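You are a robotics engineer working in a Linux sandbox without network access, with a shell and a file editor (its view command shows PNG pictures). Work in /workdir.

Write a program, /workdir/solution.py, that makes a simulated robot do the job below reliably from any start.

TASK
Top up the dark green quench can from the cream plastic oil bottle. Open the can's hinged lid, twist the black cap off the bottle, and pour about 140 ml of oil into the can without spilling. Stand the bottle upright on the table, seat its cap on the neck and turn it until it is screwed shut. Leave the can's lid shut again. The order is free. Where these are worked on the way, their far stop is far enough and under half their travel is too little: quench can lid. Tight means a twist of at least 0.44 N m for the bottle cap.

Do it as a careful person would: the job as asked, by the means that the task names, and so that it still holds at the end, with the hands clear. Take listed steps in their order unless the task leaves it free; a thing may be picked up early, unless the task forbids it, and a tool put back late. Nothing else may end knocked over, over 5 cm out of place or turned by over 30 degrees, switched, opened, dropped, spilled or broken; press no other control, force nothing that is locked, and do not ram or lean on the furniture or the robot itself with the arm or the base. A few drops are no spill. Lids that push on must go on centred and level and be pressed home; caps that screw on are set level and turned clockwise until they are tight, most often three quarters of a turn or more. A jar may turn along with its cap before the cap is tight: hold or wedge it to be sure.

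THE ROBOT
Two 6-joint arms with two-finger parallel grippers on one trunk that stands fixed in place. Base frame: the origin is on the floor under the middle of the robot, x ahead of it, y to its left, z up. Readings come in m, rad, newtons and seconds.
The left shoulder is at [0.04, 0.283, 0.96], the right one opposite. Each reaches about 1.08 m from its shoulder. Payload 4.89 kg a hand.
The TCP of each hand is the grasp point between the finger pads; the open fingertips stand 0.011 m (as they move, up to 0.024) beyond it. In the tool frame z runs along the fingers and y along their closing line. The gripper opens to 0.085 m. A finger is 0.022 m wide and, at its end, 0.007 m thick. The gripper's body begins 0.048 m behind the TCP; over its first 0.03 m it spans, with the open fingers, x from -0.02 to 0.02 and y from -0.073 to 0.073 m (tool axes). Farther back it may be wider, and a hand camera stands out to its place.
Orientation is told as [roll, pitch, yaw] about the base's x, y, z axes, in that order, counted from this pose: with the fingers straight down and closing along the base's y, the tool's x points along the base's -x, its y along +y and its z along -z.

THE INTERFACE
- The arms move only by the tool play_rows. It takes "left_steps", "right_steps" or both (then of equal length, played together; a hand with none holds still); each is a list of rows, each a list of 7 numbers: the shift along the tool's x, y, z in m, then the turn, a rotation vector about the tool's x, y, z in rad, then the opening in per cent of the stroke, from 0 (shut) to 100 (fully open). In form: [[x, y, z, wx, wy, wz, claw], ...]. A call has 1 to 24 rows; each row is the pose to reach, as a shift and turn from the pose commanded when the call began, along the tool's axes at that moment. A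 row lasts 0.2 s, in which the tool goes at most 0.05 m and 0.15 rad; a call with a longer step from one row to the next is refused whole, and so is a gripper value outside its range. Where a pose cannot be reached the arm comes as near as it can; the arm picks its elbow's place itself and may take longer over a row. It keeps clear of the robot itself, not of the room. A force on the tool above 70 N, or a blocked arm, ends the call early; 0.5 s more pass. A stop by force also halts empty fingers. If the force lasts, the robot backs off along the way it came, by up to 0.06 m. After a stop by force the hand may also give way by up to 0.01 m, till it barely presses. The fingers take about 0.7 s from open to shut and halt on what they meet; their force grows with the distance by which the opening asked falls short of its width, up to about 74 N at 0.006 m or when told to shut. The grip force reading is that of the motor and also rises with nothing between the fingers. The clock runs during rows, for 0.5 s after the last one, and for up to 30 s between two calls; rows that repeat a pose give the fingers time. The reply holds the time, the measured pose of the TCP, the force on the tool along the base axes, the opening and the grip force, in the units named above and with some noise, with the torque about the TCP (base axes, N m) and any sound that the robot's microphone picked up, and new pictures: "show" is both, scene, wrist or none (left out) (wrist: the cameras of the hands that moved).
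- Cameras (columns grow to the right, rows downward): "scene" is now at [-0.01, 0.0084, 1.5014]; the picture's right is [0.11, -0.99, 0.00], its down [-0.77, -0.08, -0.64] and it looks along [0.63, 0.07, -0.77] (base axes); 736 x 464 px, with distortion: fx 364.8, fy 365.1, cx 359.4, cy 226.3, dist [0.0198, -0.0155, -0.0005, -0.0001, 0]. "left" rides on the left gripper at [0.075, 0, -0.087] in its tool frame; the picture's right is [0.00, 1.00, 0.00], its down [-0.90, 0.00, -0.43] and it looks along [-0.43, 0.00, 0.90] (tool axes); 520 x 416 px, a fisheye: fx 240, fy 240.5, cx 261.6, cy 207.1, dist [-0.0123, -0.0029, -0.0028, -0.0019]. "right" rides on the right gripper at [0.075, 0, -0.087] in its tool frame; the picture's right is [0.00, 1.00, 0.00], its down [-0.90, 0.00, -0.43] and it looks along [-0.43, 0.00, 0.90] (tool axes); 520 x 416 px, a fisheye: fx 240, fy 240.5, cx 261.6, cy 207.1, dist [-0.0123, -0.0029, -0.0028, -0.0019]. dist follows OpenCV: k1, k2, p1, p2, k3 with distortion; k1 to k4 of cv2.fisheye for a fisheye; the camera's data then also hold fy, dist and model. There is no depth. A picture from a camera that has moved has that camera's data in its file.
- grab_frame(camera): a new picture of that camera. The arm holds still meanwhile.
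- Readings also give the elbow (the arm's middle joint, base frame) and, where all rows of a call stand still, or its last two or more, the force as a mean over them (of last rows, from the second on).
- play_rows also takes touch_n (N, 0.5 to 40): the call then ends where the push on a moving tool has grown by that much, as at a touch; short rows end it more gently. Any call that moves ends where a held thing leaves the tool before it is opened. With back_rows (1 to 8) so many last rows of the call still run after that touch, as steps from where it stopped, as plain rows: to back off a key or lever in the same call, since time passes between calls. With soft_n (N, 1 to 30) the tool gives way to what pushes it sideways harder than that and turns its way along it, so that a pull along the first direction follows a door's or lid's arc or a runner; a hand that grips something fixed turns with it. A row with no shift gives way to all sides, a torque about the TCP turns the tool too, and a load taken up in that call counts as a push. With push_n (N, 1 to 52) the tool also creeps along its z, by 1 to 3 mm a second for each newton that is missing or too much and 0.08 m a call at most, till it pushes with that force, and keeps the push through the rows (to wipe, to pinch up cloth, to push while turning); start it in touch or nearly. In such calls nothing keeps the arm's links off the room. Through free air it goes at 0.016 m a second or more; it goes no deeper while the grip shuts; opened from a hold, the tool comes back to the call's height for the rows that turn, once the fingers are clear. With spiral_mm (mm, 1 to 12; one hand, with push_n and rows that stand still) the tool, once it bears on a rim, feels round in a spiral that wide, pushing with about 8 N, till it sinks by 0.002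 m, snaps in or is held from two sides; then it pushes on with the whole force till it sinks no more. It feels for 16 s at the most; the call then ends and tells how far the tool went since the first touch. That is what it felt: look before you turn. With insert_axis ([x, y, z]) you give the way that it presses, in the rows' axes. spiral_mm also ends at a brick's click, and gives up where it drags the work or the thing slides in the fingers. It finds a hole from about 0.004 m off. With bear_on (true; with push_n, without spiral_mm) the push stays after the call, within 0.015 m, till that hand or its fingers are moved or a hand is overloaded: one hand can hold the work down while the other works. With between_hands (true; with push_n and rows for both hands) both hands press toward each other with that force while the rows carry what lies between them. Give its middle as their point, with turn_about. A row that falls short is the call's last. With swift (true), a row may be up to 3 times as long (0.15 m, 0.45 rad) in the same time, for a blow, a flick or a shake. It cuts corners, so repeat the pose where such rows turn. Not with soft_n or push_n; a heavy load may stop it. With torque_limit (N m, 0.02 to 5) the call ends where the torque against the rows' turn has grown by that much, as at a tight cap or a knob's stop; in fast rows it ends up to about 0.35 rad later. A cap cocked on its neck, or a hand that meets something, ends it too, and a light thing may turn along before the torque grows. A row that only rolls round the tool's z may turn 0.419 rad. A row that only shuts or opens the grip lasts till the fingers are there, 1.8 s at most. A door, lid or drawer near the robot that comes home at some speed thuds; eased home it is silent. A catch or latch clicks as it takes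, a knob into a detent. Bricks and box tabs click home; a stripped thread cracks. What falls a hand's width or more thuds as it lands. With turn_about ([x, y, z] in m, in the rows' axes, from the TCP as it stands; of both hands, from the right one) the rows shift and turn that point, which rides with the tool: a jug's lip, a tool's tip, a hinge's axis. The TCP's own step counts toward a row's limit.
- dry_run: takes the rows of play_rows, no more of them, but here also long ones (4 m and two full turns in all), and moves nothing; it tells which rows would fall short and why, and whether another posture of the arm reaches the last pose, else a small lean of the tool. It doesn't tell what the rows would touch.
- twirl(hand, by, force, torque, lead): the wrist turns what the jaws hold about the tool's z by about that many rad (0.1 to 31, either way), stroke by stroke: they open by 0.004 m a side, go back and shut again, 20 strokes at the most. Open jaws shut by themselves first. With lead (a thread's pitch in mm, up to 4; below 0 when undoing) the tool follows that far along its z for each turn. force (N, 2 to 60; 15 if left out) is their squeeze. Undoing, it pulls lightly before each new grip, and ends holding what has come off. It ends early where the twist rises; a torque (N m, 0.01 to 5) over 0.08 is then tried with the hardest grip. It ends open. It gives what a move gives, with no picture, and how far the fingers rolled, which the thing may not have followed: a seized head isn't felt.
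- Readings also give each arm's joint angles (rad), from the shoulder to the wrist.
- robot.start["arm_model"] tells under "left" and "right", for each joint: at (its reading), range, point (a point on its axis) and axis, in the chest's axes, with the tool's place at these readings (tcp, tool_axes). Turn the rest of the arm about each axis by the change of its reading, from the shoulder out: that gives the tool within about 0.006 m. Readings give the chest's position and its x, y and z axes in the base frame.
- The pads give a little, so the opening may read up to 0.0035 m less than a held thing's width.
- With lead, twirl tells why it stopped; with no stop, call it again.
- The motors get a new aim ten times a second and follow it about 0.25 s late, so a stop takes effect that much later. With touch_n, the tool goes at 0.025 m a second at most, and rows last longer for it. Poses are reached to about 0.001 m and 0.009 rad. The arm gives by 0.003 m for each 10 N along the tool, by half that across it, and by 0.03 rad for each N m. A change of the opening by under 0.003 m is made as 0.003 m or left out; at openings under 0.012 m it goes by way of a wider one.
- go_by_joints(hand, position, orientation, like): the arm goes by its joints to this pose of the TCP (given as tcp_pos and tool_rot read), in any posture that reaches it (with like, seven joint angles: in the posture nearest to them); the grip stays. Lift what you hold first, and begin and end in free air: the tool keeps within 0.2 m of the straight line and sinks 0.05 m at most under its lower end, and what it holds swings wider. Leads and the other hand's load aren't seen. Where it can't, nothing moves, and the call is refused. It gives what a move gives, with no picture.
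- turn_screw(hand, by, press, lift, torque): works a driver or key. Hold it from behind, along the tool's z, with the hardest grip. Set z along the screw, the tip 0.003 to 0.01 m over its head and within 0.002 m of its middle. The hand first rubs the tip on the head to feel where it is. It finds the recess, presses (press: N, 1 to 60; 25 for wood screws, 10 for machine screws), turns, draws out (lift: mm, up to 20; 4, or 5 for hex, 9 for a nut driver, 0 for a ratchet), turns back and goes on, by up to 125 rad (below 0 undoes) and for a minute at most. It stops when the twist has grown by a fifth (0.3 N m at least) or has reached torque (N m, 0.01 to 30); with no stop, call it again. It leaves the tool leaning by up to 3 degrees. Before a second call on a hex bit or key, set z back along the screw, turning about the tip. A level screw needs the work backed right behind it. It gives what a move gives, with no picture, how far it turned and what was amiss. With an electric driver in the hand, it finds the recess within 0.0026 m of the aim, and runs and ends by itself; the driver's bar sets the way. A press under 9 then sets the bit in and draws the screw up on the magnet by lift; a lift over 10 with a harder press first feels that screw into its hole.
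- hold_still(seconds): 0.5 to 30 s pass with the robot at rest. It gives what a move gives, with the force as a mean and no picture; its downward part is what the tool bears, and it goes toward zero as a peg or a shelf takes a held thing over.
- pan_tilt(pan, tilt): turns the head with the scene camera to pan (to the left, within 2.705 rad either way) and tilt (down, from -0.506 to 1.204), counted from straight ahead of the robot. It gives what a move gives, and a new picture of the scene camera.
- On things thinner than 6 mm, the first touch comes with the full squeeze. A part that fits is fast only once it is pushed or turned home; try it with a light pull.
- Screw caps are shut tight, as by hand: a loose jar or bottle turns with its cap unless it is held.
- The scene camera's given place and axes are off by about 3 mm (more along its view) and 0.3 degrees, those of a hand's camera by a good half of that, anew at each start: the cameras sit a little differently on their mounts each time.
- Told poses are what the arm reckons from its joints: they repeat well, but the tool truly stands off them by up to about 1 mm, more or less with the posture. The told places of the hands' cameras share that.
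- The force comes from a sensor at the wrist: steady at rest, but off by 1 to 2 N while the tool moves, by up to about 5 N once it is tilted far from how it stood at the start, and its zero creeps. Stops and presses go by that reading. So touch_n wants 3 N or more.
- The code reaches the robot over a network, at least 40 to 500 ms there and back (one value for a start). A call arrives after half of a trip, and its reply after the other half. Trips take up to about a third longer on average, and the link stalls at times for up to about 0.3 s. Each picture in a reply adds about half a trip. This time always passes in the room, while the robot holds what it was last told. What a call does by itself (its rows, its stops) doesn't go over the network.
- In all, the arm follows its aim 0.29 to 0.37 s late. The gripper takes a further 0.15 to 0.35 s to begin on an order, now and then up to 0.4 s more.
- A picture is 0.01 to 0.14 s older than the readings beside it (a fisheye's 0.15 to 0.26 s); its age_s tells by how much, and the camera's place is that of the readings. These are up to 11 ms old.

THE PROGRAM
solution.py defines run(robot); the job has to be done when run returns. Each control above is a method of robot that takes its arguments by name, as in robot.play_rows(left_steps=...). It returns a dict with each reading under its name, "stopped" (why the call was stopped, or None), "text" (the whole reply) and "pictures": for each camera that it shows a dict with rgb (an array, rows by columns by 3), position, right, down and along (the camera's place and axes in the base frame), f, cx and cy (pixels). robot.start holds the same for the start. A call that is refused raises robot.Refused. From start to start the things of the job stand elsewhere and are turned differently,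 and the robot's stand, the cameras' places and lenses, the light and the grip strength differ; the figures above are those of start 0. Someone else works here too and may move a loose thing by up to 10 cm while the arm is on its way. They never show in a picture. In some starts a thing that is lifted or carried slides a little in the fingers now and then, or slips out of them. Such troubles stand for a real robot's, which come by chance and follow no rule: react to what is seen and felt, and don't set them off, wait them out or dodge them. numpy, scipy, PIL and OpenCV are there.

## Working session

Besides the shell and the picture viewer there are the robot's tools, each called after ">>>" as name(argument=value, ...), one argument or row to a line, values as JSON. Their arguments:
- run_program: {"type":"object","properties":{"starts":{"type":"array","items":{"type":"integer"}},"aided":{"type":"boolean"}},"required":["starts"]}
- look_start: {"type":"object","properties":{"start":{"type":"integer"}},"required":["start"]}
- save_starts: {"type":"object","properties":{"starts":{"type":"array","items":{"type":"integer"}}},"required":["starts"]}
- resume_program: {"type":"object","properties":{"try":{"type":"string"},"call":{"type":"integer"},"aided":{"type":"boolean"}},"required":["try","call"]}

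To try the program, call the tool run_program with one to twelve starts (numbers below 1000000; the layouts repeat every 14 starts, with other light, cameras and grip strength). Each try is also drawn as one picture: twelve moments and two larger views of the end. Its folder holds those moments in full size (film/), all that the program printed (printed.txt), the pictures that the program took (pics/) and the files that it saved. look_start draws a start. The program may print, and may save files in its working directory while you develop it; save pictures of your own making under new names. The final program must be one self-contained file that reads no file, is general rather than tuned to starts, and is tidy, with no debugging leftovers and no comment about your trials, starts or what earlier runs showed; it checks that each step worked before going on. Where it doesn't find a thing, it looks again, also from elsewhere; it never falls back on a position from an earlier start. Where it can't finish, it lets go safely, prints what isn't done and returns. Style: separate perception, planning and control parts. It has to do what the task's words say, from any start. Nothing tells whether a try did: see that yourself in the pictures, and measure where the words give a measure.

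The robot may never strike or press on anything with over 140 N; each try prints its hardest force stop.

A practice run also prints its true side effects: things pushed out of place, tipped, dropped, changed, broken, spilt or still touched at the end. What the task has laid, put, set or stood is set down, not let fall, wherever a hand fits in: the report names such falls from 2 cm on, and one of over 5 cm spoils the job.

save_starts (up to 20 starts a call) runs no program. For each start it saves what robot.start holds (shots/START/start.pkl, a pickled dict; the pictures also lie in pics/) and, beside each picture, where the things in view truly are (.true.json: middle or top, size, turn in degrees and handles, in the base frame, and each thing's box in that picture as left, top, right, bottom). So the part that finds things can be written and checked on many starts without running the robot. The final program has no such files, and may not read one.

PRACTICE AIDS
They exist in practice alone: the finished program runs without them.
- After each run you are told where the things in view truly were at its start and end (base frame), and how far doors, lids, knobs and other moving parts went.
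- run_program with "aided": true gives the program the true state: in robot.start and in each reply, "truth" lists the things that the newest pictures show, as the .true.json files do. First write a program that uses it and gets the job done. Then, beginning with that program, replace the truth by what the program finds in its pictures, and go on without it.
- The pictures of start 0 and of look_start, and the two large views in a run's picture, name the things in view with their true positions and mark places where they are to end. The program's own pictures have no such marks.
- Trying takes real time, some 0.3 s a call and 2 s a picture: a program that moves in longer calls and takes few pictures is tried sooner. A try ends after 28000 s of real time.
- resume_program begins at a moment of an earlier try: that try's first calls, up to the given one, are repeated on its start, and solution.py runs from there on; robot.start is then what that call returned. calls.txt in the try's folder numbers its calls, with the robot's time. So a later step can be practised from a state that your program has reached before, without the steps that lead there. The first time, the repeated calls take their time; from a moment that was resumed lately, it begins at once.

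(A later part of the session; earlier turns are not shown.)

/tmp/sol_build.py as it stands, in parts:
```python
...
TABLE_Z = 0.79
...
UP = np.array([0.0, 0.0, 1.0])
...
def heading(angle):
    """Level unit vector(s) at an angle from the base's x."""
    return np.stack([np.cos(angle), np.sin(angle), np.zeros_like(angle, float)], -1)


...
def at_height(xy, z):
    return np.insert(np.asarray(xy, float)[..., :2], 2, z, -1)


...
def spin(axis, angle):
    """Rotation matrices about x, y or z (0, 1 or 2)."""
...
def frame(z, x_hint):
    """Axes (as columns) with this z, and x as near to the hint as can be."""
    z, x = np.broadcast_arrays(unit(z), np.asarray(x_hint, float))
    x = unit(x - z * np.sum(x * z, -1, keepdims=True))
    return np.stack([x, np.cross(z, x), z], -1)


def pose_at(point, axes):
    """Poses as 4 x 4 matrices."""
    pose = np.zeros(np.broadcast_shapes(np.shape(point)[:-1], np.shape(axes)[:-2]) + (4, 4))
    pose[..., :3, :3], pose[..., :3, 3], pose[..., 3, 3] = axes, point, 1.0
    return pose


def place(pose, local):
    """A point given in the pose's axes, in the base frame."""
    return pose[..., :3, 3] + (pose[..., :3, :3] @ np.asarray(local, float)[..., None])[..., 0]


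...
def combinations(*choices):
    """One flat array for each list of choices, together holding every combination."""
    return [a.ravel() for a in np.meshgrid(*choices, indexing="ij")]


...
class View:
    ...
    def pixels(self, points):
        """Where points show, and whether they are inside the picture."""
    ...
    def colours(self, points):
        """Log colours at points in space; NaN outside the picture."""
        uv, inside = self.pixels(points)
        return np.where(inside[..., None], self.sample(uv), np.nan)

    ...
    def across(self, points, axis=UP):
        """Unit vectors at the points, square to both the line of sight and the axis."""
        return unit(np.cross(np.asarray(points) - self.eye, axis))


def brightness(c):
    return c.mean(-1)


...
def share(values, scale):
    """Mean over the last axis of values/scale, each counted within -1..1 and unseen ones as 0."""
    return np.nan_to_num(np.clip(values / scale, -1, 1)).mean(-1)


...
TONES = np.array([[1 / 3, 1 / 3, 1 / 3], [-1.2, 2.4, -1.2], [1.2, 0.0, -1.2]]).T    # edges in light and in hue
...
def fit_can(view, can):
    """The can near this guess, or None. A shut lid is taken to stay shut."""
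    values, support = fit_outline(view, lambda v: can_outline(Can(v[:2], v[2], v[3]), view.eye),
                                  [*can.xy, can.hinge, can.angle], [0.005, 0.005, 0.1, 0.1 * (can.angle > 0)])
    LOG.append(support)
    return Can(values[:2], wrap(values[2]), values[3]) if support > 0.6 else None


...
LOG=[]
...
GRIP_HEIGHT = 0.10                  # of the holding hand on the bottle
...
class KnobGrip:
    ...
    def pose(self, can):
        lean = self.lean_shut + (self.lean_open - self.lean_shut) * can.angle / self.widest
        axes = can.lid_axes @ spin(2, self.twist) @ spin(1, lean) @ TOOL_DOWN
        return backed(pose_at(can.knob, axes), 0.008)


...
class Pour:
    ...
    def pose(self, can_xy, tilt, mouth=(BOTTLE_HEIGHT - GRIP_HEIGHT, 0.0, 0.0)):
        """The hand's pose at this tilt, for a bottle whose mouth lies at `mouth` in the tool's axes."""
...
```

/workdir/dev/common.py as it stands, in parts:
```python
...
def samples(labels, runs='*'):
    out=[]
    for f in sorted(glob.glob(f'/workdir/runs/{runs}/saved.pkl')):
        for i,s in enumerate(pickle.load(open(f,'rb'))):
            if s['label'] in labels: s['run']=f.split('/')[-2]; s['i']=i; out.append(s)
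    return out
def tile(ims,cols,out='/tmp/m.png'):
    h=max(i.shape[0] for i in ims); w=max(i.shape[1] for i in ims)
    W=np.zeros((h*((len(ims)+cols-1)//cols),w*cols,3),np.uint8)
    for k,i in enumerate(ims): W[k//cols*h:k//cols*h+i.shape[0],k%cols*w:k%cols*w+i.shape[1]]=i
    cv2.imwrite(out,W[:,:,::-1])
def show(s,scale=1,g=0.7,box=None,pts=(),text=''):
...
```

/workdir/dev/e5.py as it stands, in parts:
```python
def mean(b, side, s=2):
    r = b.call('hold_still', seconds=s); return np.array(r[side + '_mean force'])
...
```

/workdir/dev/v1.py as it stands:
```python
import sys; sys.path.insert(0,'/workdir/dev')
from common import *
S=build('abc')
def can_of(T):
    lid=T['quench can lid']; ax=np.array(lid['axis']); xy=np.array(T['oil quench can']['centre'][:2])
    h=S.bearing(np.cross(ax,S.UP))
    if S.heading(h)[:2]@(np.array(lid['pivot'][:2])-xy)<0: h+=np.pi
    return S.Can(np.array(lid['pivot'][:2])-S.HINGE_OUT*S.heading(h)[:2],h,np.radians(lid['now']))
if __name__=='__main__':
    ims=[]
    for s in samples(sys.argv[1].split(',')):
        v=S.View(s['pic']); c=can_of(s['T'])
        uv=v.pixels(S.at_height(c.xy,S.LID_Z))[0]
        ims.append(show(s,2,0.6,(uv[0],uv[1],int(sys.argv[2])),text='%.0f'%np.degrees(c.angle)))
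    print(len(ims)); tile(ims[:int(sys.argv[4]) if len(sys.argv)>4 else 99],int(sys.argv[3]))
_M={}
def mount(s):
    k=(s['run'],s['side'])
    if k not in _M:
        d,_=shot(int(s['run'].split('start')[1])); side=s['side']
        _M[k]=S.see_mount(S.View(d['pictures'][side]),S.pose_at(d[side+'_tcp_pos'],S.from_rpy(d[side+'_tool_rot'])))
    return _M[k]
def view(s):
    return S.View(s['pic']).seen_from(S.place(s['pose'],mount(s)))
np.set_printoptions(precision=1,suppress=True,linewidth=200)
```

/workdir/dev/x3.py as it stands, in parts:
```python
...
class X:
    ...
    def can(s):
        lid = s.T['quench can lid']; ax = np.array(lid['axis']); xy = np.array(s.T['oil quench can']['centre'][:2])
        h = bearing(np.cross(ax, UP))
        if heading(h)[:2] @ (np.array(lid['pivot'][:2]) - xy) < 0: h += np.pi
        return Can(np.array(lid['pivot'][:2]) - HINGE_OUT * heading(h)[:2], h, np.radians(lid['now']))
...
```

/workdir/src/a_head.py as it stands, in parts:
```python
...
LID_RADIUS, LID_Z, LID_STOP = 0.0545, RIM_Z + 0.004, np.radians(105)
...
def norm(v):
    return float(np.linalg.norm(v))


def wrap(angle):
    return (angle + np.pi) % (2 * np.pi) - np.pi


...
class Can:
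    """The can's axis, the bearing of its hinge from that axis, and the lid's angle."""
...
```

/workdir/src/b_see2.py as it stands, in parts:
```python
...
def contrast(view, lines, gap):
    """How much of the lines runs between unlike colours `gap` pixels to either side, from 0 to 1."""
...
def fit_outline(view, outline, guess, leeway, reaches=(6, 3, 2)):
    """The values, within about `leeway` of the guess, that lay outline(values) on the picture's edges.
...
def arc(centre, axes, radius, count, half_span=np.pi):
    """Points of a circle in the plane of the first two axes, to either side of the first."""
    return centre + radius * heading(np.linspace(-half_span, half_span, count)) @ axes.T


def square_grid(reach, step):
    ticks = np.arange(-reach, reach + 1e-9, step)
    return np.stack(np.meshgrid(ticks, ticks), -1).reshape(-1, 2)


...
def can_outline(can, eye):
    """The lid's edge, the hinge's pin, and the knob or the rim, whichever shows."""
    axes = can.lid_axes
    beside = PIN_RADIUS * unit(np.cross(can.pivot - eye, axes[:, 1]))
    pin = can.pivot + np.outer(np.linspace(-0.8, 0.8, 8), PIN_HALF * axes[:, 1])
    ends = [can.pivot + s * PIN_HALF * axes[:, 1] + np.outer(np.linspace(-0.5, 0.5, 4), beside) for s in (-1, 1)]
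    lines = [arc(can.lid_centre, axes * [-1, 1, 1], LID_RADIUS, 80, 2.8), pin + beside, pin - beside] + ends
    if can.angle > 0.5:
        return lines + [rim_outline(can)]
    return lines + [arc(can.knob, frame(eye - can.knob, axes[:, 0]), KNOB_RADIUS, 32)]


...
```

View /tmp/m.png

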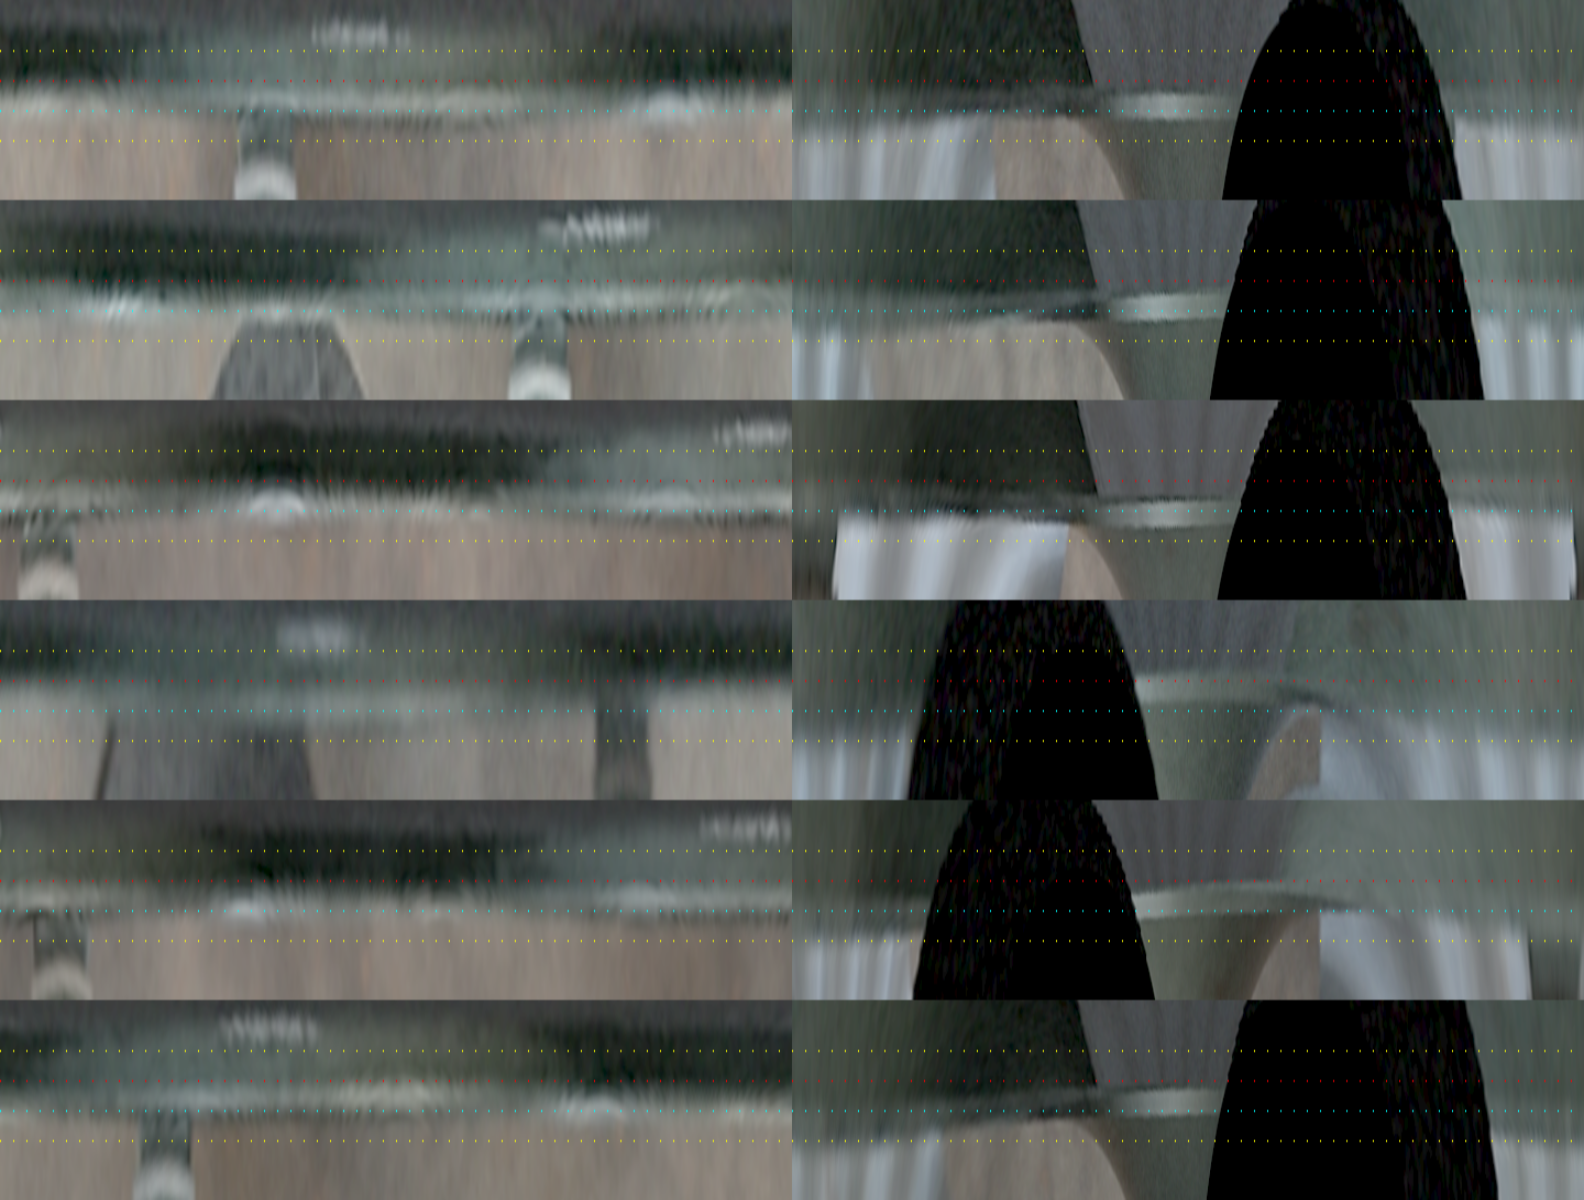

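```bash
cd /workdir && sed -i 's/^CAN_RADIUS, CAN_BORE, RIM_Z = .*/CAN_RADIUS, CAN_BORE, RIM_Z = 0.0518, 0.0493, TABLE_Z + 0.18/; s/^LID_RADIUS, LID_Z, LID_STOP = .*/LID_RADIUS, LID_Z, LID_STOP = 0.0545, RIM_Z + 0.003, np.radians(105)\nLID_HALF = 0.002/' src/a_head.py && python - <<'EOF'
s=open('/workdir/src/b_see2.py').read()
s=s.replace('''    lines = [arc(can.lid_centre, axes * [-1, 1, 1], LID_RADIUS, 80, 2.8), pin + beside, pin - beside] + ends
''','''    edge = arc(can.lid_centre, axes * [-1, 1, 1], LID_RADIUS, 80, 2.8)
    facing = np.sum((edge - can.lid_centre) * (edge - eye), -1) * ((eye - edge) @ axes[:, 2])
    lines = [edge + np.outer(np.sign(facing), LID_HALF * axes[:, 2]), pin + beside, pin - beside] + ends
''')
open('/workdir/src/b_see2.py','w').write(s)
EOF
cat > dev/cal_can.py <<'EOF'
import sys; sys.path.insert(0,'/workdir/dev')
from common import *
from v1 import S, can_of, view
names=['LID_Z','LID_HALF','LID_RADIUS','CAN_RADIUS']
base=np.array([getattr(S,n) for n in names]); R=[]
for s in samples(['open_top','open_top_after','lookout']):
    for n,b in zip(names,base): setattr(S,n,b)
    v=view(s); c=can_of(s['T'])
    def ol(p):
        for n,b in zip(names,p[3:]): setattr(S,n,b)
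        return S.can_outline(S.Can(p[:2],p[2],c.angle),v.eye)
    F,sup=S.fit_outline(v,ol,[*c.xy,c.hinge,*base],[.001,.001,.005]+[.002]*len(base),(4,3,2,2))
    print(s['run'],s['label'],(F[:2]-c.xy)*1000,np.degrees(S.wrap(F[2]-c.hinge)).round(1),F[3:]*1000,round(sup,2)); R.append(F[3:])
print(names,np.median(R,0)*1000,np.mean(R,0)*1000)
EOF
python dev/cal_can.py
```

```text
011_start1 open_top [ 1.1 -0.7] -0.5 [971.5   1.8  54.4  49.7] 0.81
011_start1 lookout [-0.7  0.4] 2.7 [975.1  -1.5  56.2  51.8] 0.86
011_start1 lookout [-0.5 -1.4] 0.0 [970.9   1.5  54.6  51.4] 0.89
011_start1 open_top_after [ 0.4 -1.2] -0.2 [970.7   1.6  54.4  49.9] 0.81
012_start0 open_top [ 0.2 -1.9] 0.4 [970.8   1.5  54.4  49.9] 0.77
012_start0 lookout [ 1.2 -1.6] 0.0 [970.5   1.4  54.9  50.6] 0.89
012_start0 lookout [ 0.9 -1.4] 0.0 [970.6   1.5  54.8  50.8] 0.9
012_start0 open_top_after [ 0.3 -1.7] 0.4 [970.7   1.4  54.4  49.9] 0.8
012_start2 open_top [ 1.2 -0. ] 0.6 [972.3   0.2  54.2  50.2] 0.9
012_start2 lookout [-0.9  0.5] 0.1 [972.3   1.4  54.2  51.7] 0.91
012_start2 lookout [-0.7  0.7] 0.2 [972.3   1.2  54.5  51.6] 0.86
012_start2 open_top_after [ 1.2 -0.5] 0.4 [972.5   0.1  54.2  50.3] 0.9
012_start3 open_top [ 0.6 -2. ] 0.7 [971.4   1.6  54.1  49.8] 0.8
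012_start3 lookout [-1.  -0.4] 0.5 [972.9   2.1  54.3  51.3] 0.87
012_start3 lookout [-0.1 -0.5] 0.6 [972.8   2.   54.5  51.2] 0.86
012_start3 open_top_after [ 0.4 -1.9] 0.7 [971.6   1.7  54.1  49.8] 0.86
012_start4 open_top [-0.1 -1. ] 0.1 [973.3   2.6  53.5  48.3] 0.86
012_start4 lookout [0.1 0.7] -2.0 [973.6  -2.6  55.2  51.8] 0.93
012_start4 lookout [0.  0.5] -1.8 [973.3  -2.8  55.3  51.7] 0.91
012_start4 open_top_after [-0.4 -0.6] -0.1 [973.4   2.5  53.5  48.4] 0.88
012_start5 open_top [-0.4 -1.2] -0.2 [970.5   1.7  54.6  49.9] 0.73
012_start5 lookout [ 3.6 -1.2] -0.7 [972.7   2.1  55.1  50.4] 0.9
012_start5 lookout [ 1.5 -3.2] 0.4 [970.2   0.4  55.5  52.6] 0.93
012_start6 open_top [ 0.8 -0.9] -0.3 [970.2   1.8  54.1  49.9] 0.8
012_start6 lookout [ 0.4 -0.3] 1.8 [978.3   0.3  56.   49.6] 0.87
012_start6 lookout [ 0.4 -0.3] 1.9 [978.5   0.   56.1  49.7] 0.88
012_start6 open_top_after [ 0.5 -0.9] -0.2 [970.6   1.8  54.2  50. ] 0.81
012_start7 open_top [ 1.7 -1.5] 0.3 [971.6   1.5  54.2  49.7] 0.84
012_start7 lookout [ 1.1 -0.4] -0.5 [969.1  -0.   54.3  51.8] 0.95
012_start7 lookout [1.2 0.2] -0.5 [969.8   0.1  54.5  52. ] 0.89
012_start7 open_top_after [ 1.6 -1.5] 0.4 [972.    1.7  54.3  49.9] 0.81
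012_start8 open_top [ 0.5 -2.1] -0.3 [970.8   0.9  55.   50. ] 0.83
012_start8 lookout [ 3.3 -2.3] -0.1 [972.2   2.1  54.2  52.4] 0.87
012_start8 lookout [ 2.8 -1.9] -0.0 [972.3   2.   54.3  52.2] 0.88
012_start8 open_top_after [ 0.8 -1.9] -0.4 [971.3   0.9  55.   49.9] 0.86
['LID_Z', 'LID_HALF', 'LID_RADIUS', 'CAN_RADIUS'] [971.6   1.5  54.4  50.2] [972.1   1.   54.6  50.6]
```

```bash
cd /workdir && sed -i 's/^LID_RADIUS, LID_Z, LID_STOP = .*/LID_RADIUS, LID_Z, LID_STOP = 0.0544, RIM_Z + 0.0016, np.radians(105)/; s/^LID_HALF = .*/LID_HALF = 0.0016/' src/a_head.py && cat > dev/t_w.py <<'EOF'
import sys; sys.path.insert(0,'/workdir/dev')
from common import *
from v1 import S, can_of, view
base=S.TONES.copy()
for label in (['lid_top'],['open_top','open_top_after'],['lookout']):
  ss=[(view(s),can_of(s['T']),s) for s in samples(label)]
  for wb,wh,r in ((1,1,.0518),(.5,1.3,.0518),(.25,1.5,.0518),(.1,1.5,.0518),(1,1,.0497)):
    S.TONES=base*[wb,wh,wh]; S.CAN_RADIUS=r; E=[]; rng=np.random.default_rng(0)
    for v,c,s in ss:
        g=S.Can(c.xy+rng.normal(size=2)*.0015,c.hinge+rng.normal()*.02,c.angle*(c.angle>.1)*(1+rng.normal()*.01))
        f=S.fit_can(v,g)
        if f is not None: E.append([*(f.xy-c.xy)*1000,np.degrees(S.wrap(f.hinge-c.hinge)),np.degrees(f.angle-c.angle),S.norm(f.knob-s['T']['quench can lid']['handles'][0])*1000,S.LOG[-1]*100])
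    E=np.array(E); print(label[0],wb,wh,r,len(E),len(ss),'mean',E.mean(0),'std',E.std(0),'max',np.abs(E).max(0),E[:,-1].min().round())
EOF
python dev/t_w.py
```

```text
lid_top 1 1 0.0518 11 11 mean [ 0.1 -0.3 -0.1  0.   0.9 96.3] std [0.7 0.6 0.3 0.  0.4 3.2] max [  1.6   1.    0.7   0.    1.5 100. ] 90.0
lid_top 0.5 1.3 0.0518 11 11 mean [-0.  -0.2 -0.1  0.   0.9 96.3] std [0.7 0.6 0.3 0.  0.4 4.4] max [  1.5   1.    0.8   0.    1.4 100. ] 85.0
lid_top 0.25 1.5 0.0518 11 11 mean [-0.1 -0.1 -0.   0.   0.9 92.3] std [0.7 0.6 0.4 0.  0.3 3.8] max [ 1.4  1.1  0.8  0.   1.4 98.5] 87.0
lid_top 0.1 1.5 0.0518 11 11 mean [-0.1 -0.1 -0.   0.   0.9 88.5] std [0.7 0.6 0.5 0.  0.3 5.2] max [ 1.4  1.1  0.9  0.   1.4 94.1] 80.0
lid_top 1 1 0.0497 11 11 mean [ 0.1 -0.3 -0.1  0.   0.9 96.3] std [0.7 0.6 0.3 0.  0.4 3.2] max [  1.6   1.    0.7   0.    1.5 100. ] 90.0
open_top 1 1 0.0518 15 17 mean [-0.7 -0.4  0.1 -0.3  1.4 80.9] std [ 1.2  0.8  0.6  1.1  0.8 10.8] max [ 3.2  2.8  1.9  3.2  3.3 93.6] 61.0
open_top 0.5 1.3 0.0518 16 17 mean [ 0.2  0.   0.2  0.1  1.2 80.5] std [0.9 0.8 0.6 0.5 0.7 9.2] max [ 2.5  1.9  1.8  1.5  3.5 91.5] 64.0
open_top 0.25 1.5 0.0518 16 17 mean [ 0.5  0.   0.1  0.2  1.2 74.8] std [0.9 0.8 0.5 0.5 0.5 7.7] max [ 2.4  2.   1.4  0.9  2.5 84.7] 61.0
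open_top 0.1 1.5 0.0518 14 17 mean [ 0.4 -0.3 -0.   0.   1.2 74.4] std [0.8 0.5 0.5 0.6 0.5 5.8] max [ 2.2  1.   1.6  1.2  2.8 82.2] 61.0
open_top 1 1 0.0497 16 17 mean [ 0.5 -1.1  0.1 -0.5  1.4 78.7] std [0.8 0.8 0.8 0.6 0.9 6.3] max [ 2.   2.2  1.8  2.   4.  85.9] 62.0
lookout 1 1 0.0518 18 18 mean [ 0.4 -0.9  0.5  0.3  2.1 84.4] std [1.1 1.3 0.7 0.6 1.2 4.5] max [ 2.7  2.7  2.   1.5  4.4 92.4] 75.0
lookout 0.5 1.3 0.0518 18 18 mean [ 0.6 -1.1  0.6  0.3  2.2 82.9] std [1.2 1.4 0.9 0.7 1.2 3.9] max [ 2.8  2.9  2.2  1.7  5.2 89.8] 75.0
lookout 0.25 1.5 0.0518 18 18 mean [ 0.5 -1.2  0.7  0.6  2.6 80.3] std [1.4 1.5 1.1 0.7 1.1 4.9] max [ 3.1  3.2  2.8  2.3  5.4 87.6] 72.0
lookout 0.1 1.5 0.0518 17 18 mean [ 0.7 -1.   0.5  1.   3.1 76.9] std [1.5 1.7 1.2 1.  1.3 5.9] max [ 3.3  3.2  3.1  2.9  5.5 84.6] 61.0
lookout 1 1 0.0497 17 18 mean [ 1.1 -0.3  0.6  0.4  1.5 79.4] std [1.6 1.2 1.  0.8 0.6 5.6] max [ 4.4  2.2  1.7  1.6  2.7 88.5] 64.0
```

```bash
cd /workdir && sed -i 's/^TONES = .*/TONES = np.array([[0.2, 0.2, 0.2], [-1.5, 3.0, -1.5], [1.5, 0.0, -1.5]]).T    # edges in light and in hue/' src/b_see2.py && cat > dev/cal_bot.py <<'EOF'
import sys; sys.path.insert(0,'/workdir/dev')
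from common import *
from v1 import S, can_of, view
ims=[]
for lab in ['bottle_standoff','bottle_held','open_held']:
  for run in ['011_start1','012_start3','012_start8']:
    s=samples([lab],run)[0]; v=view(s); b=np.array(s['T']['quenching oil bottle']['centre']); foot=S.at_height(b,S.TABLE_Z)
    side=v.across(foot); H=np.arange(0.21,-0.01,-0.0004); X=np.arange(-.05,.05,.0004)
    P=foot+H[:,None,None]*S.UP+X[None,:,None]*side
    uv,ins=v.pixels(P); im=cv2.remap(v.rgb,uv[...,0].astype('f4'),uv[...,1].astype('f4'),cv2.INTER_CUBIC); im=(255*(im/255.)**0.6).astype('u1')
    for h in np.arange(0,0.21,0.01): im[int(round((.21-h)/.0004)),::10]=(255,0,0)
    ims.append(im[:, 30:-30]); print(lab,run,np.round((v.eye-foot)*1000))
tile(ims,9)
ims=[show(s,1,0.6) for s in samples(['bottle_standoff'])[:6]]; tile(ims,3,'/tmp/m1.png')
EOF
python dev/cal_bot.py
```

```text
bottle_standoff 011_start1 [-140. -139.  177.]
bottle_standoff 012_start3 [-163. -117.  175.]
bottle_standoff 012_start8 [-149. -124.  170.]
bottle_held 011_start1 [-64. -62. 176.]
bottle_held 012_start3 [-73. -53. 175.]
bottle_held 012_start8 [-64. -54. 170.]
open_held 011_start1 [-63. -61. 176.]
open_held 012_start3 [-73. -53. 176.]
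open_held 012_start8 [-64. -54. 170.]
```

View /tmp/m.png

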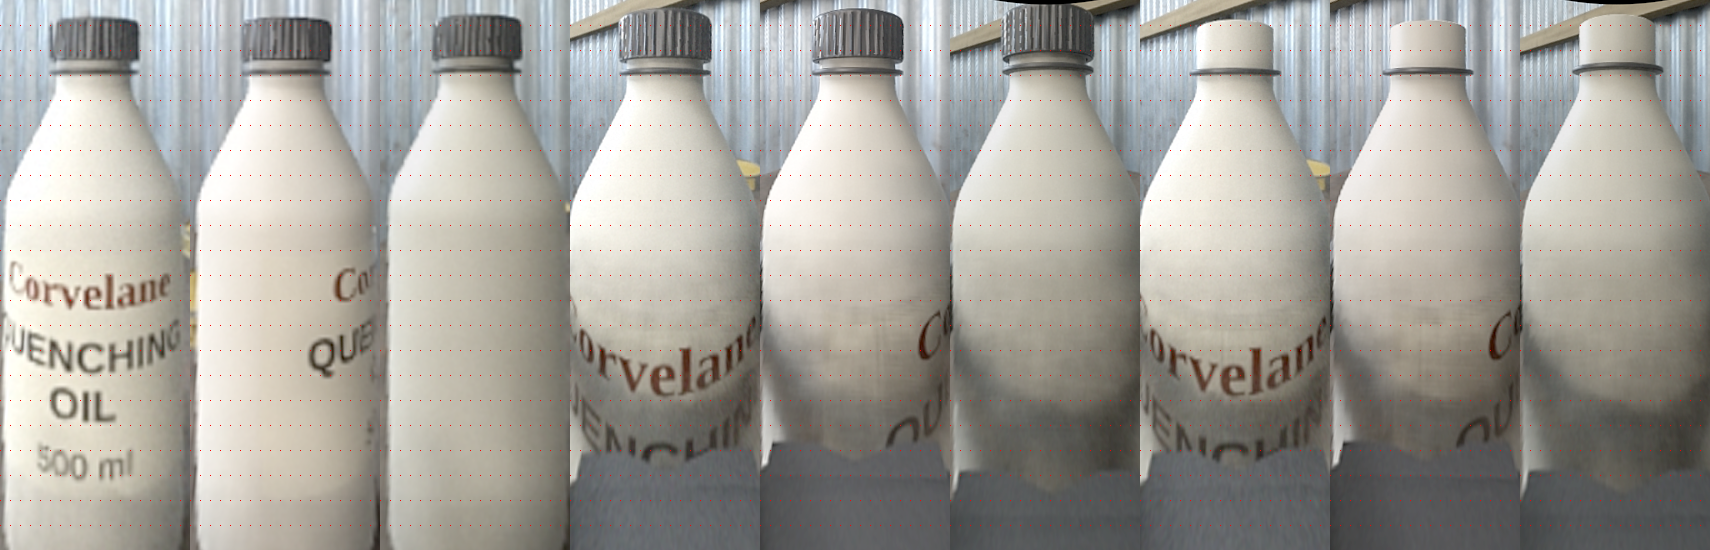

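View /tmp/m1.png

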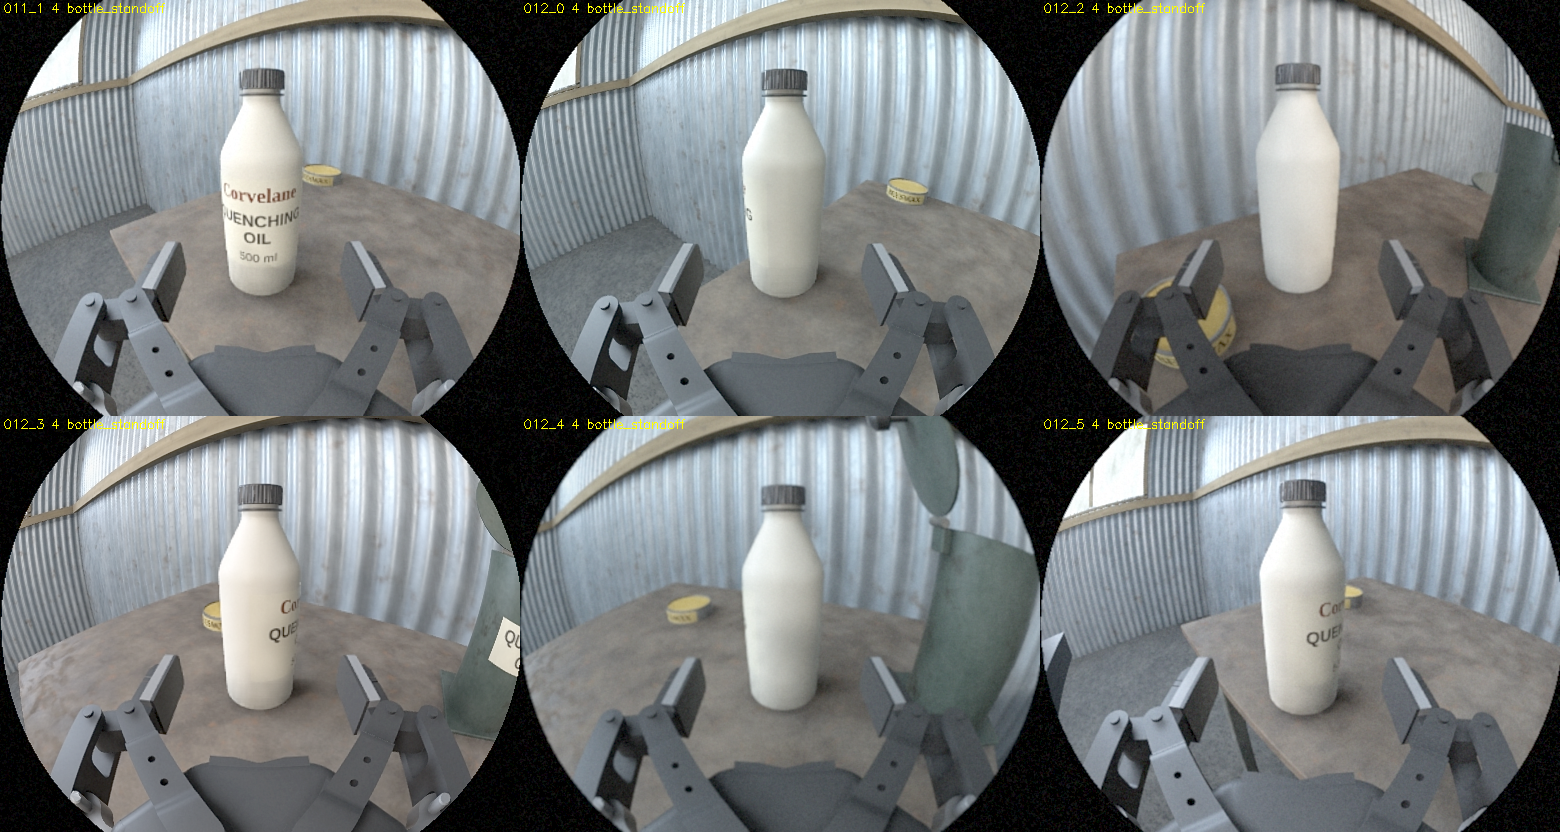

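```bash
cd /workdir && sed -i '/^LOG=\[\]/d' src/b_see2.py && cat >> src/b_see2.py <<'EOF'


def bottle_outline(pose, eye, capped, standing):
    """Flanks, neck ring and top of bottles at these poses (origin at the foot, z up the axis)."""
    local = place(np.linalg.inv(pose), eye)[..., None, :]
    towards, distance = np.arctan2(local[..., 1], local[..., 0]), np.hypot(local[..., 0], local[..., 1])

    def line(angles, radii, heights):
        return place(pose[..., None, :, :], np.reshape(radii, (-1, 1)) * heading(towards + angles)
                     + np.outer(heights, UP))

    def flanks(heights, radii, count):
        slope = (radii[1] - radii[0]) / (heights[1] - heights[0])
        h, r = np.linspace(*heights, count), np.linspace(*radii, count)
        angles = np.arccos(np.clip((r - slope * (h - local[..., 2])) / distance, -1, 1))
        return [line(side * angles, r, h) for side in (-1, 1)]

    def hoop(height, radius, count=10, far=0.0):
        return line(np.linspace(-1.1, 1.1, count) + np.pi * far, radius, height)

    top, radius = (B[0], B[1]) if capped else (B[2], B[3])
    lines = flanks((0.02, 0.128), (B[4],) * 2, 24) if standing else flanks((0.112, 0.13), (B[4],) * 2, 6)
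    lines += flanks((0.144, 0.17), (B[5], B[6]), 12) + flanks((0.188, 0.196), (radius,) * 2, 6)
    lines += [hoop(top, radius, far=local[..., 2] > top), hoop(B[7], B[8])]
    lines.append(hoop(B[9], radius) if capped else hoop(B[10], B[8]))
    return lines + [hoop(B[11], B[4] - 0.001, 16)] * standing


def likeliest_bottle(view, poses, capped, standing):
    """Of these poses, the one whose outline has edges, a bright shoulder and a dark ring."""
    lines = bottle_outline(poses, view.eye, capped, standing)
    shoulder, ring = (view.colours(points) for points in (0.7 * lines[2] + 0.3 * lines[3], lines[7]))
    light = np.nan_to_num(brightness(shoulder)) - np.median(brightness(view.log))
    return np.argmax(contrast(view, lines, 2.5) + 0.3 * share(light, 0.5))


def see_standing_bottle(view, near, reach, capped):
    """The place of the bottle that stands within reach of `near`, seen from the side; None if it is not there."""
    def upright(xy):
        return pose_at(at_height(xy, TABLE_Z), np.eye(3))

    for span, step in ((reach, 0.005), (0.01, 0.002)):
        places = near + square_grid(span, step)
        near = places[likeliest_bottle(view, upright(places), capped, True)]
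    xy, support = fit_outline(view, lambda xy: bottle_outline(upright(xy), view.eye, capped, True), near, [0.005] * 2)
    LOG.append(support)
    return xy if support > 0.55 else None


def see_held_bottle(view, hand, capped):
    """The bottle's pose in the axes of the hand that holds it; None if it is not there."""
    def in_hand(values):
        slide, sideways, depth, pitch, roll = np.moveaxis(values, -1, 0)
        axes = spin(1, pitch) @ spin(2, roll) @ frame([1, 0, 0], [0, 0, 1])
        return pose_at(np.stack([0 * depth, sideways, depth], -1) - (GRIP_HEIGHT + slide)[..., None] * axes[..., 2], axes)

    tries = np.column_stack(combinations(np.arange(-0.012, 0.05, 0.0015), [0.0], np.arange(-0.015, 0.016, 0.005),
                                         np.arange(-0.3, 0.31, 0.06), [0.0]))
    guess = tries[likeliest_bottle(view, hand @ in_hand(tries), capped, False)]
    values, support = fit_outline(view, lambda v: bottle_outline(hand @ in_hand(v), view.eye, capped, False),
                                  guess, [0.004, 0.001, 0.005, 0.08, 0.01])
    LOG.append(support); LOG2.append(values)
    return in_hand(values) if support > 0.55 else None
LOG=[]; LOG2=[]
B=[.201,.018,.198,.0145,.035,.0305,.0178,.1795,.0175,.185,.1825,.002]
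EOF
cat > dev/cal_bot.py <<'EOF'
import sys; sys.path.insert(0,'/workdir/dev')
from common import *
from v1 import S, can_of, view
base=np.array(S.B)
for lab,cap,st in (('bottle_standoff',1,1),('bottle_left',1,1),('bottle_held',1,0),('open_held',0,0)):
    R=[]
    for s in samples([lab]):
        v=view(s); b=np.array(s['T']['quenching oil bottle']['centre'][:2])
        def ol(p):
            S.B=p[2:]; return S.bottle_outline(S.pose_at(S.at_height(p[:2],S.TABLE_Z),np.eye(3)),v.eye,cap,st)
        F,sup=S.fit_outline(v,ol,[*b,*base],[.0003]*2+[.002]*len(base),(4,3,2,2)); R.append([*F[2:]*1000,sup*100])
    print(lab,np.median(R,0),'\n   ',np.std(R,0))
EOF
python dev/cal_bot.py
```

```text
bottle_standoff [201.2  17.6 198.   14.5  35.3  29.8  16.7 180.5  17.5 185.8 182.5   3.8  94.6] 
    [0.5 0.2 0.  0.  0.2 0.3 0.3 0.4 0.1 0.4 0.  0.6 3.4]
bottle_left [201.   17.5 198.   14.5  35.2  29.7  16.7 180.5  17.5 185.7 182.5   4.1  94.6] 
    [0.3 0.2 0.  0.  0.2 0.2 0.3 0.3 0.1 0.3 0.  0.6 5.1]
bottle_held [200.9  17.9 198.   14.5  35.2  29.6  16.6 180.1  17.8 185.3 182.5   2.   92.3] 
    [0.3 0.3 0.  0.  0.2 0.2 0.3 0.3 1.3 0.3 0.  0.  6.3]
open_held [201.   18.  198.2  14.9  35.   29.6  16.5 180.3  16.3 185.  182.3   2.   94.2] 
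    [0.  0.  0.3 0.2 0.3 0.2 0.2 0.3 1.  0.  0.3 0.  4.4]
```

```bash
cd /workdir && sed -i 's/^B=.*/B=[.201,.0178,.198,.0149,.0352,.0297,.0166,.1802,.0175,.1855,.1823,.004]/' src/b_see2.py && python - <<'EOF'
import sys; sys.path.insert(0,'/workdir/dev')
from common import *
from v1 import S, can_of, view
ims=[]
for run in ['011_start1','012_start4','012_start8']:
    for lab in ['cap_top','cap_gripped','cap_lifted','mouth_top','cap_wait','cap_over_top']:
        s=samples([lab],run)[0]; ims.append(show(s,1.15,0.6,(260,200,120)))
for run in ['011_start1','012_start4']:
    for lab in ['cap_between','cap_off_side','cap_over','cap_seated','cap_shut','cap_done']:
        s=samples([lab],run)[0]; ims.append(show(s,1.7,0.6,(260,75,81)))
tile(ims,6)
EOF
```

```text
(no output)
```

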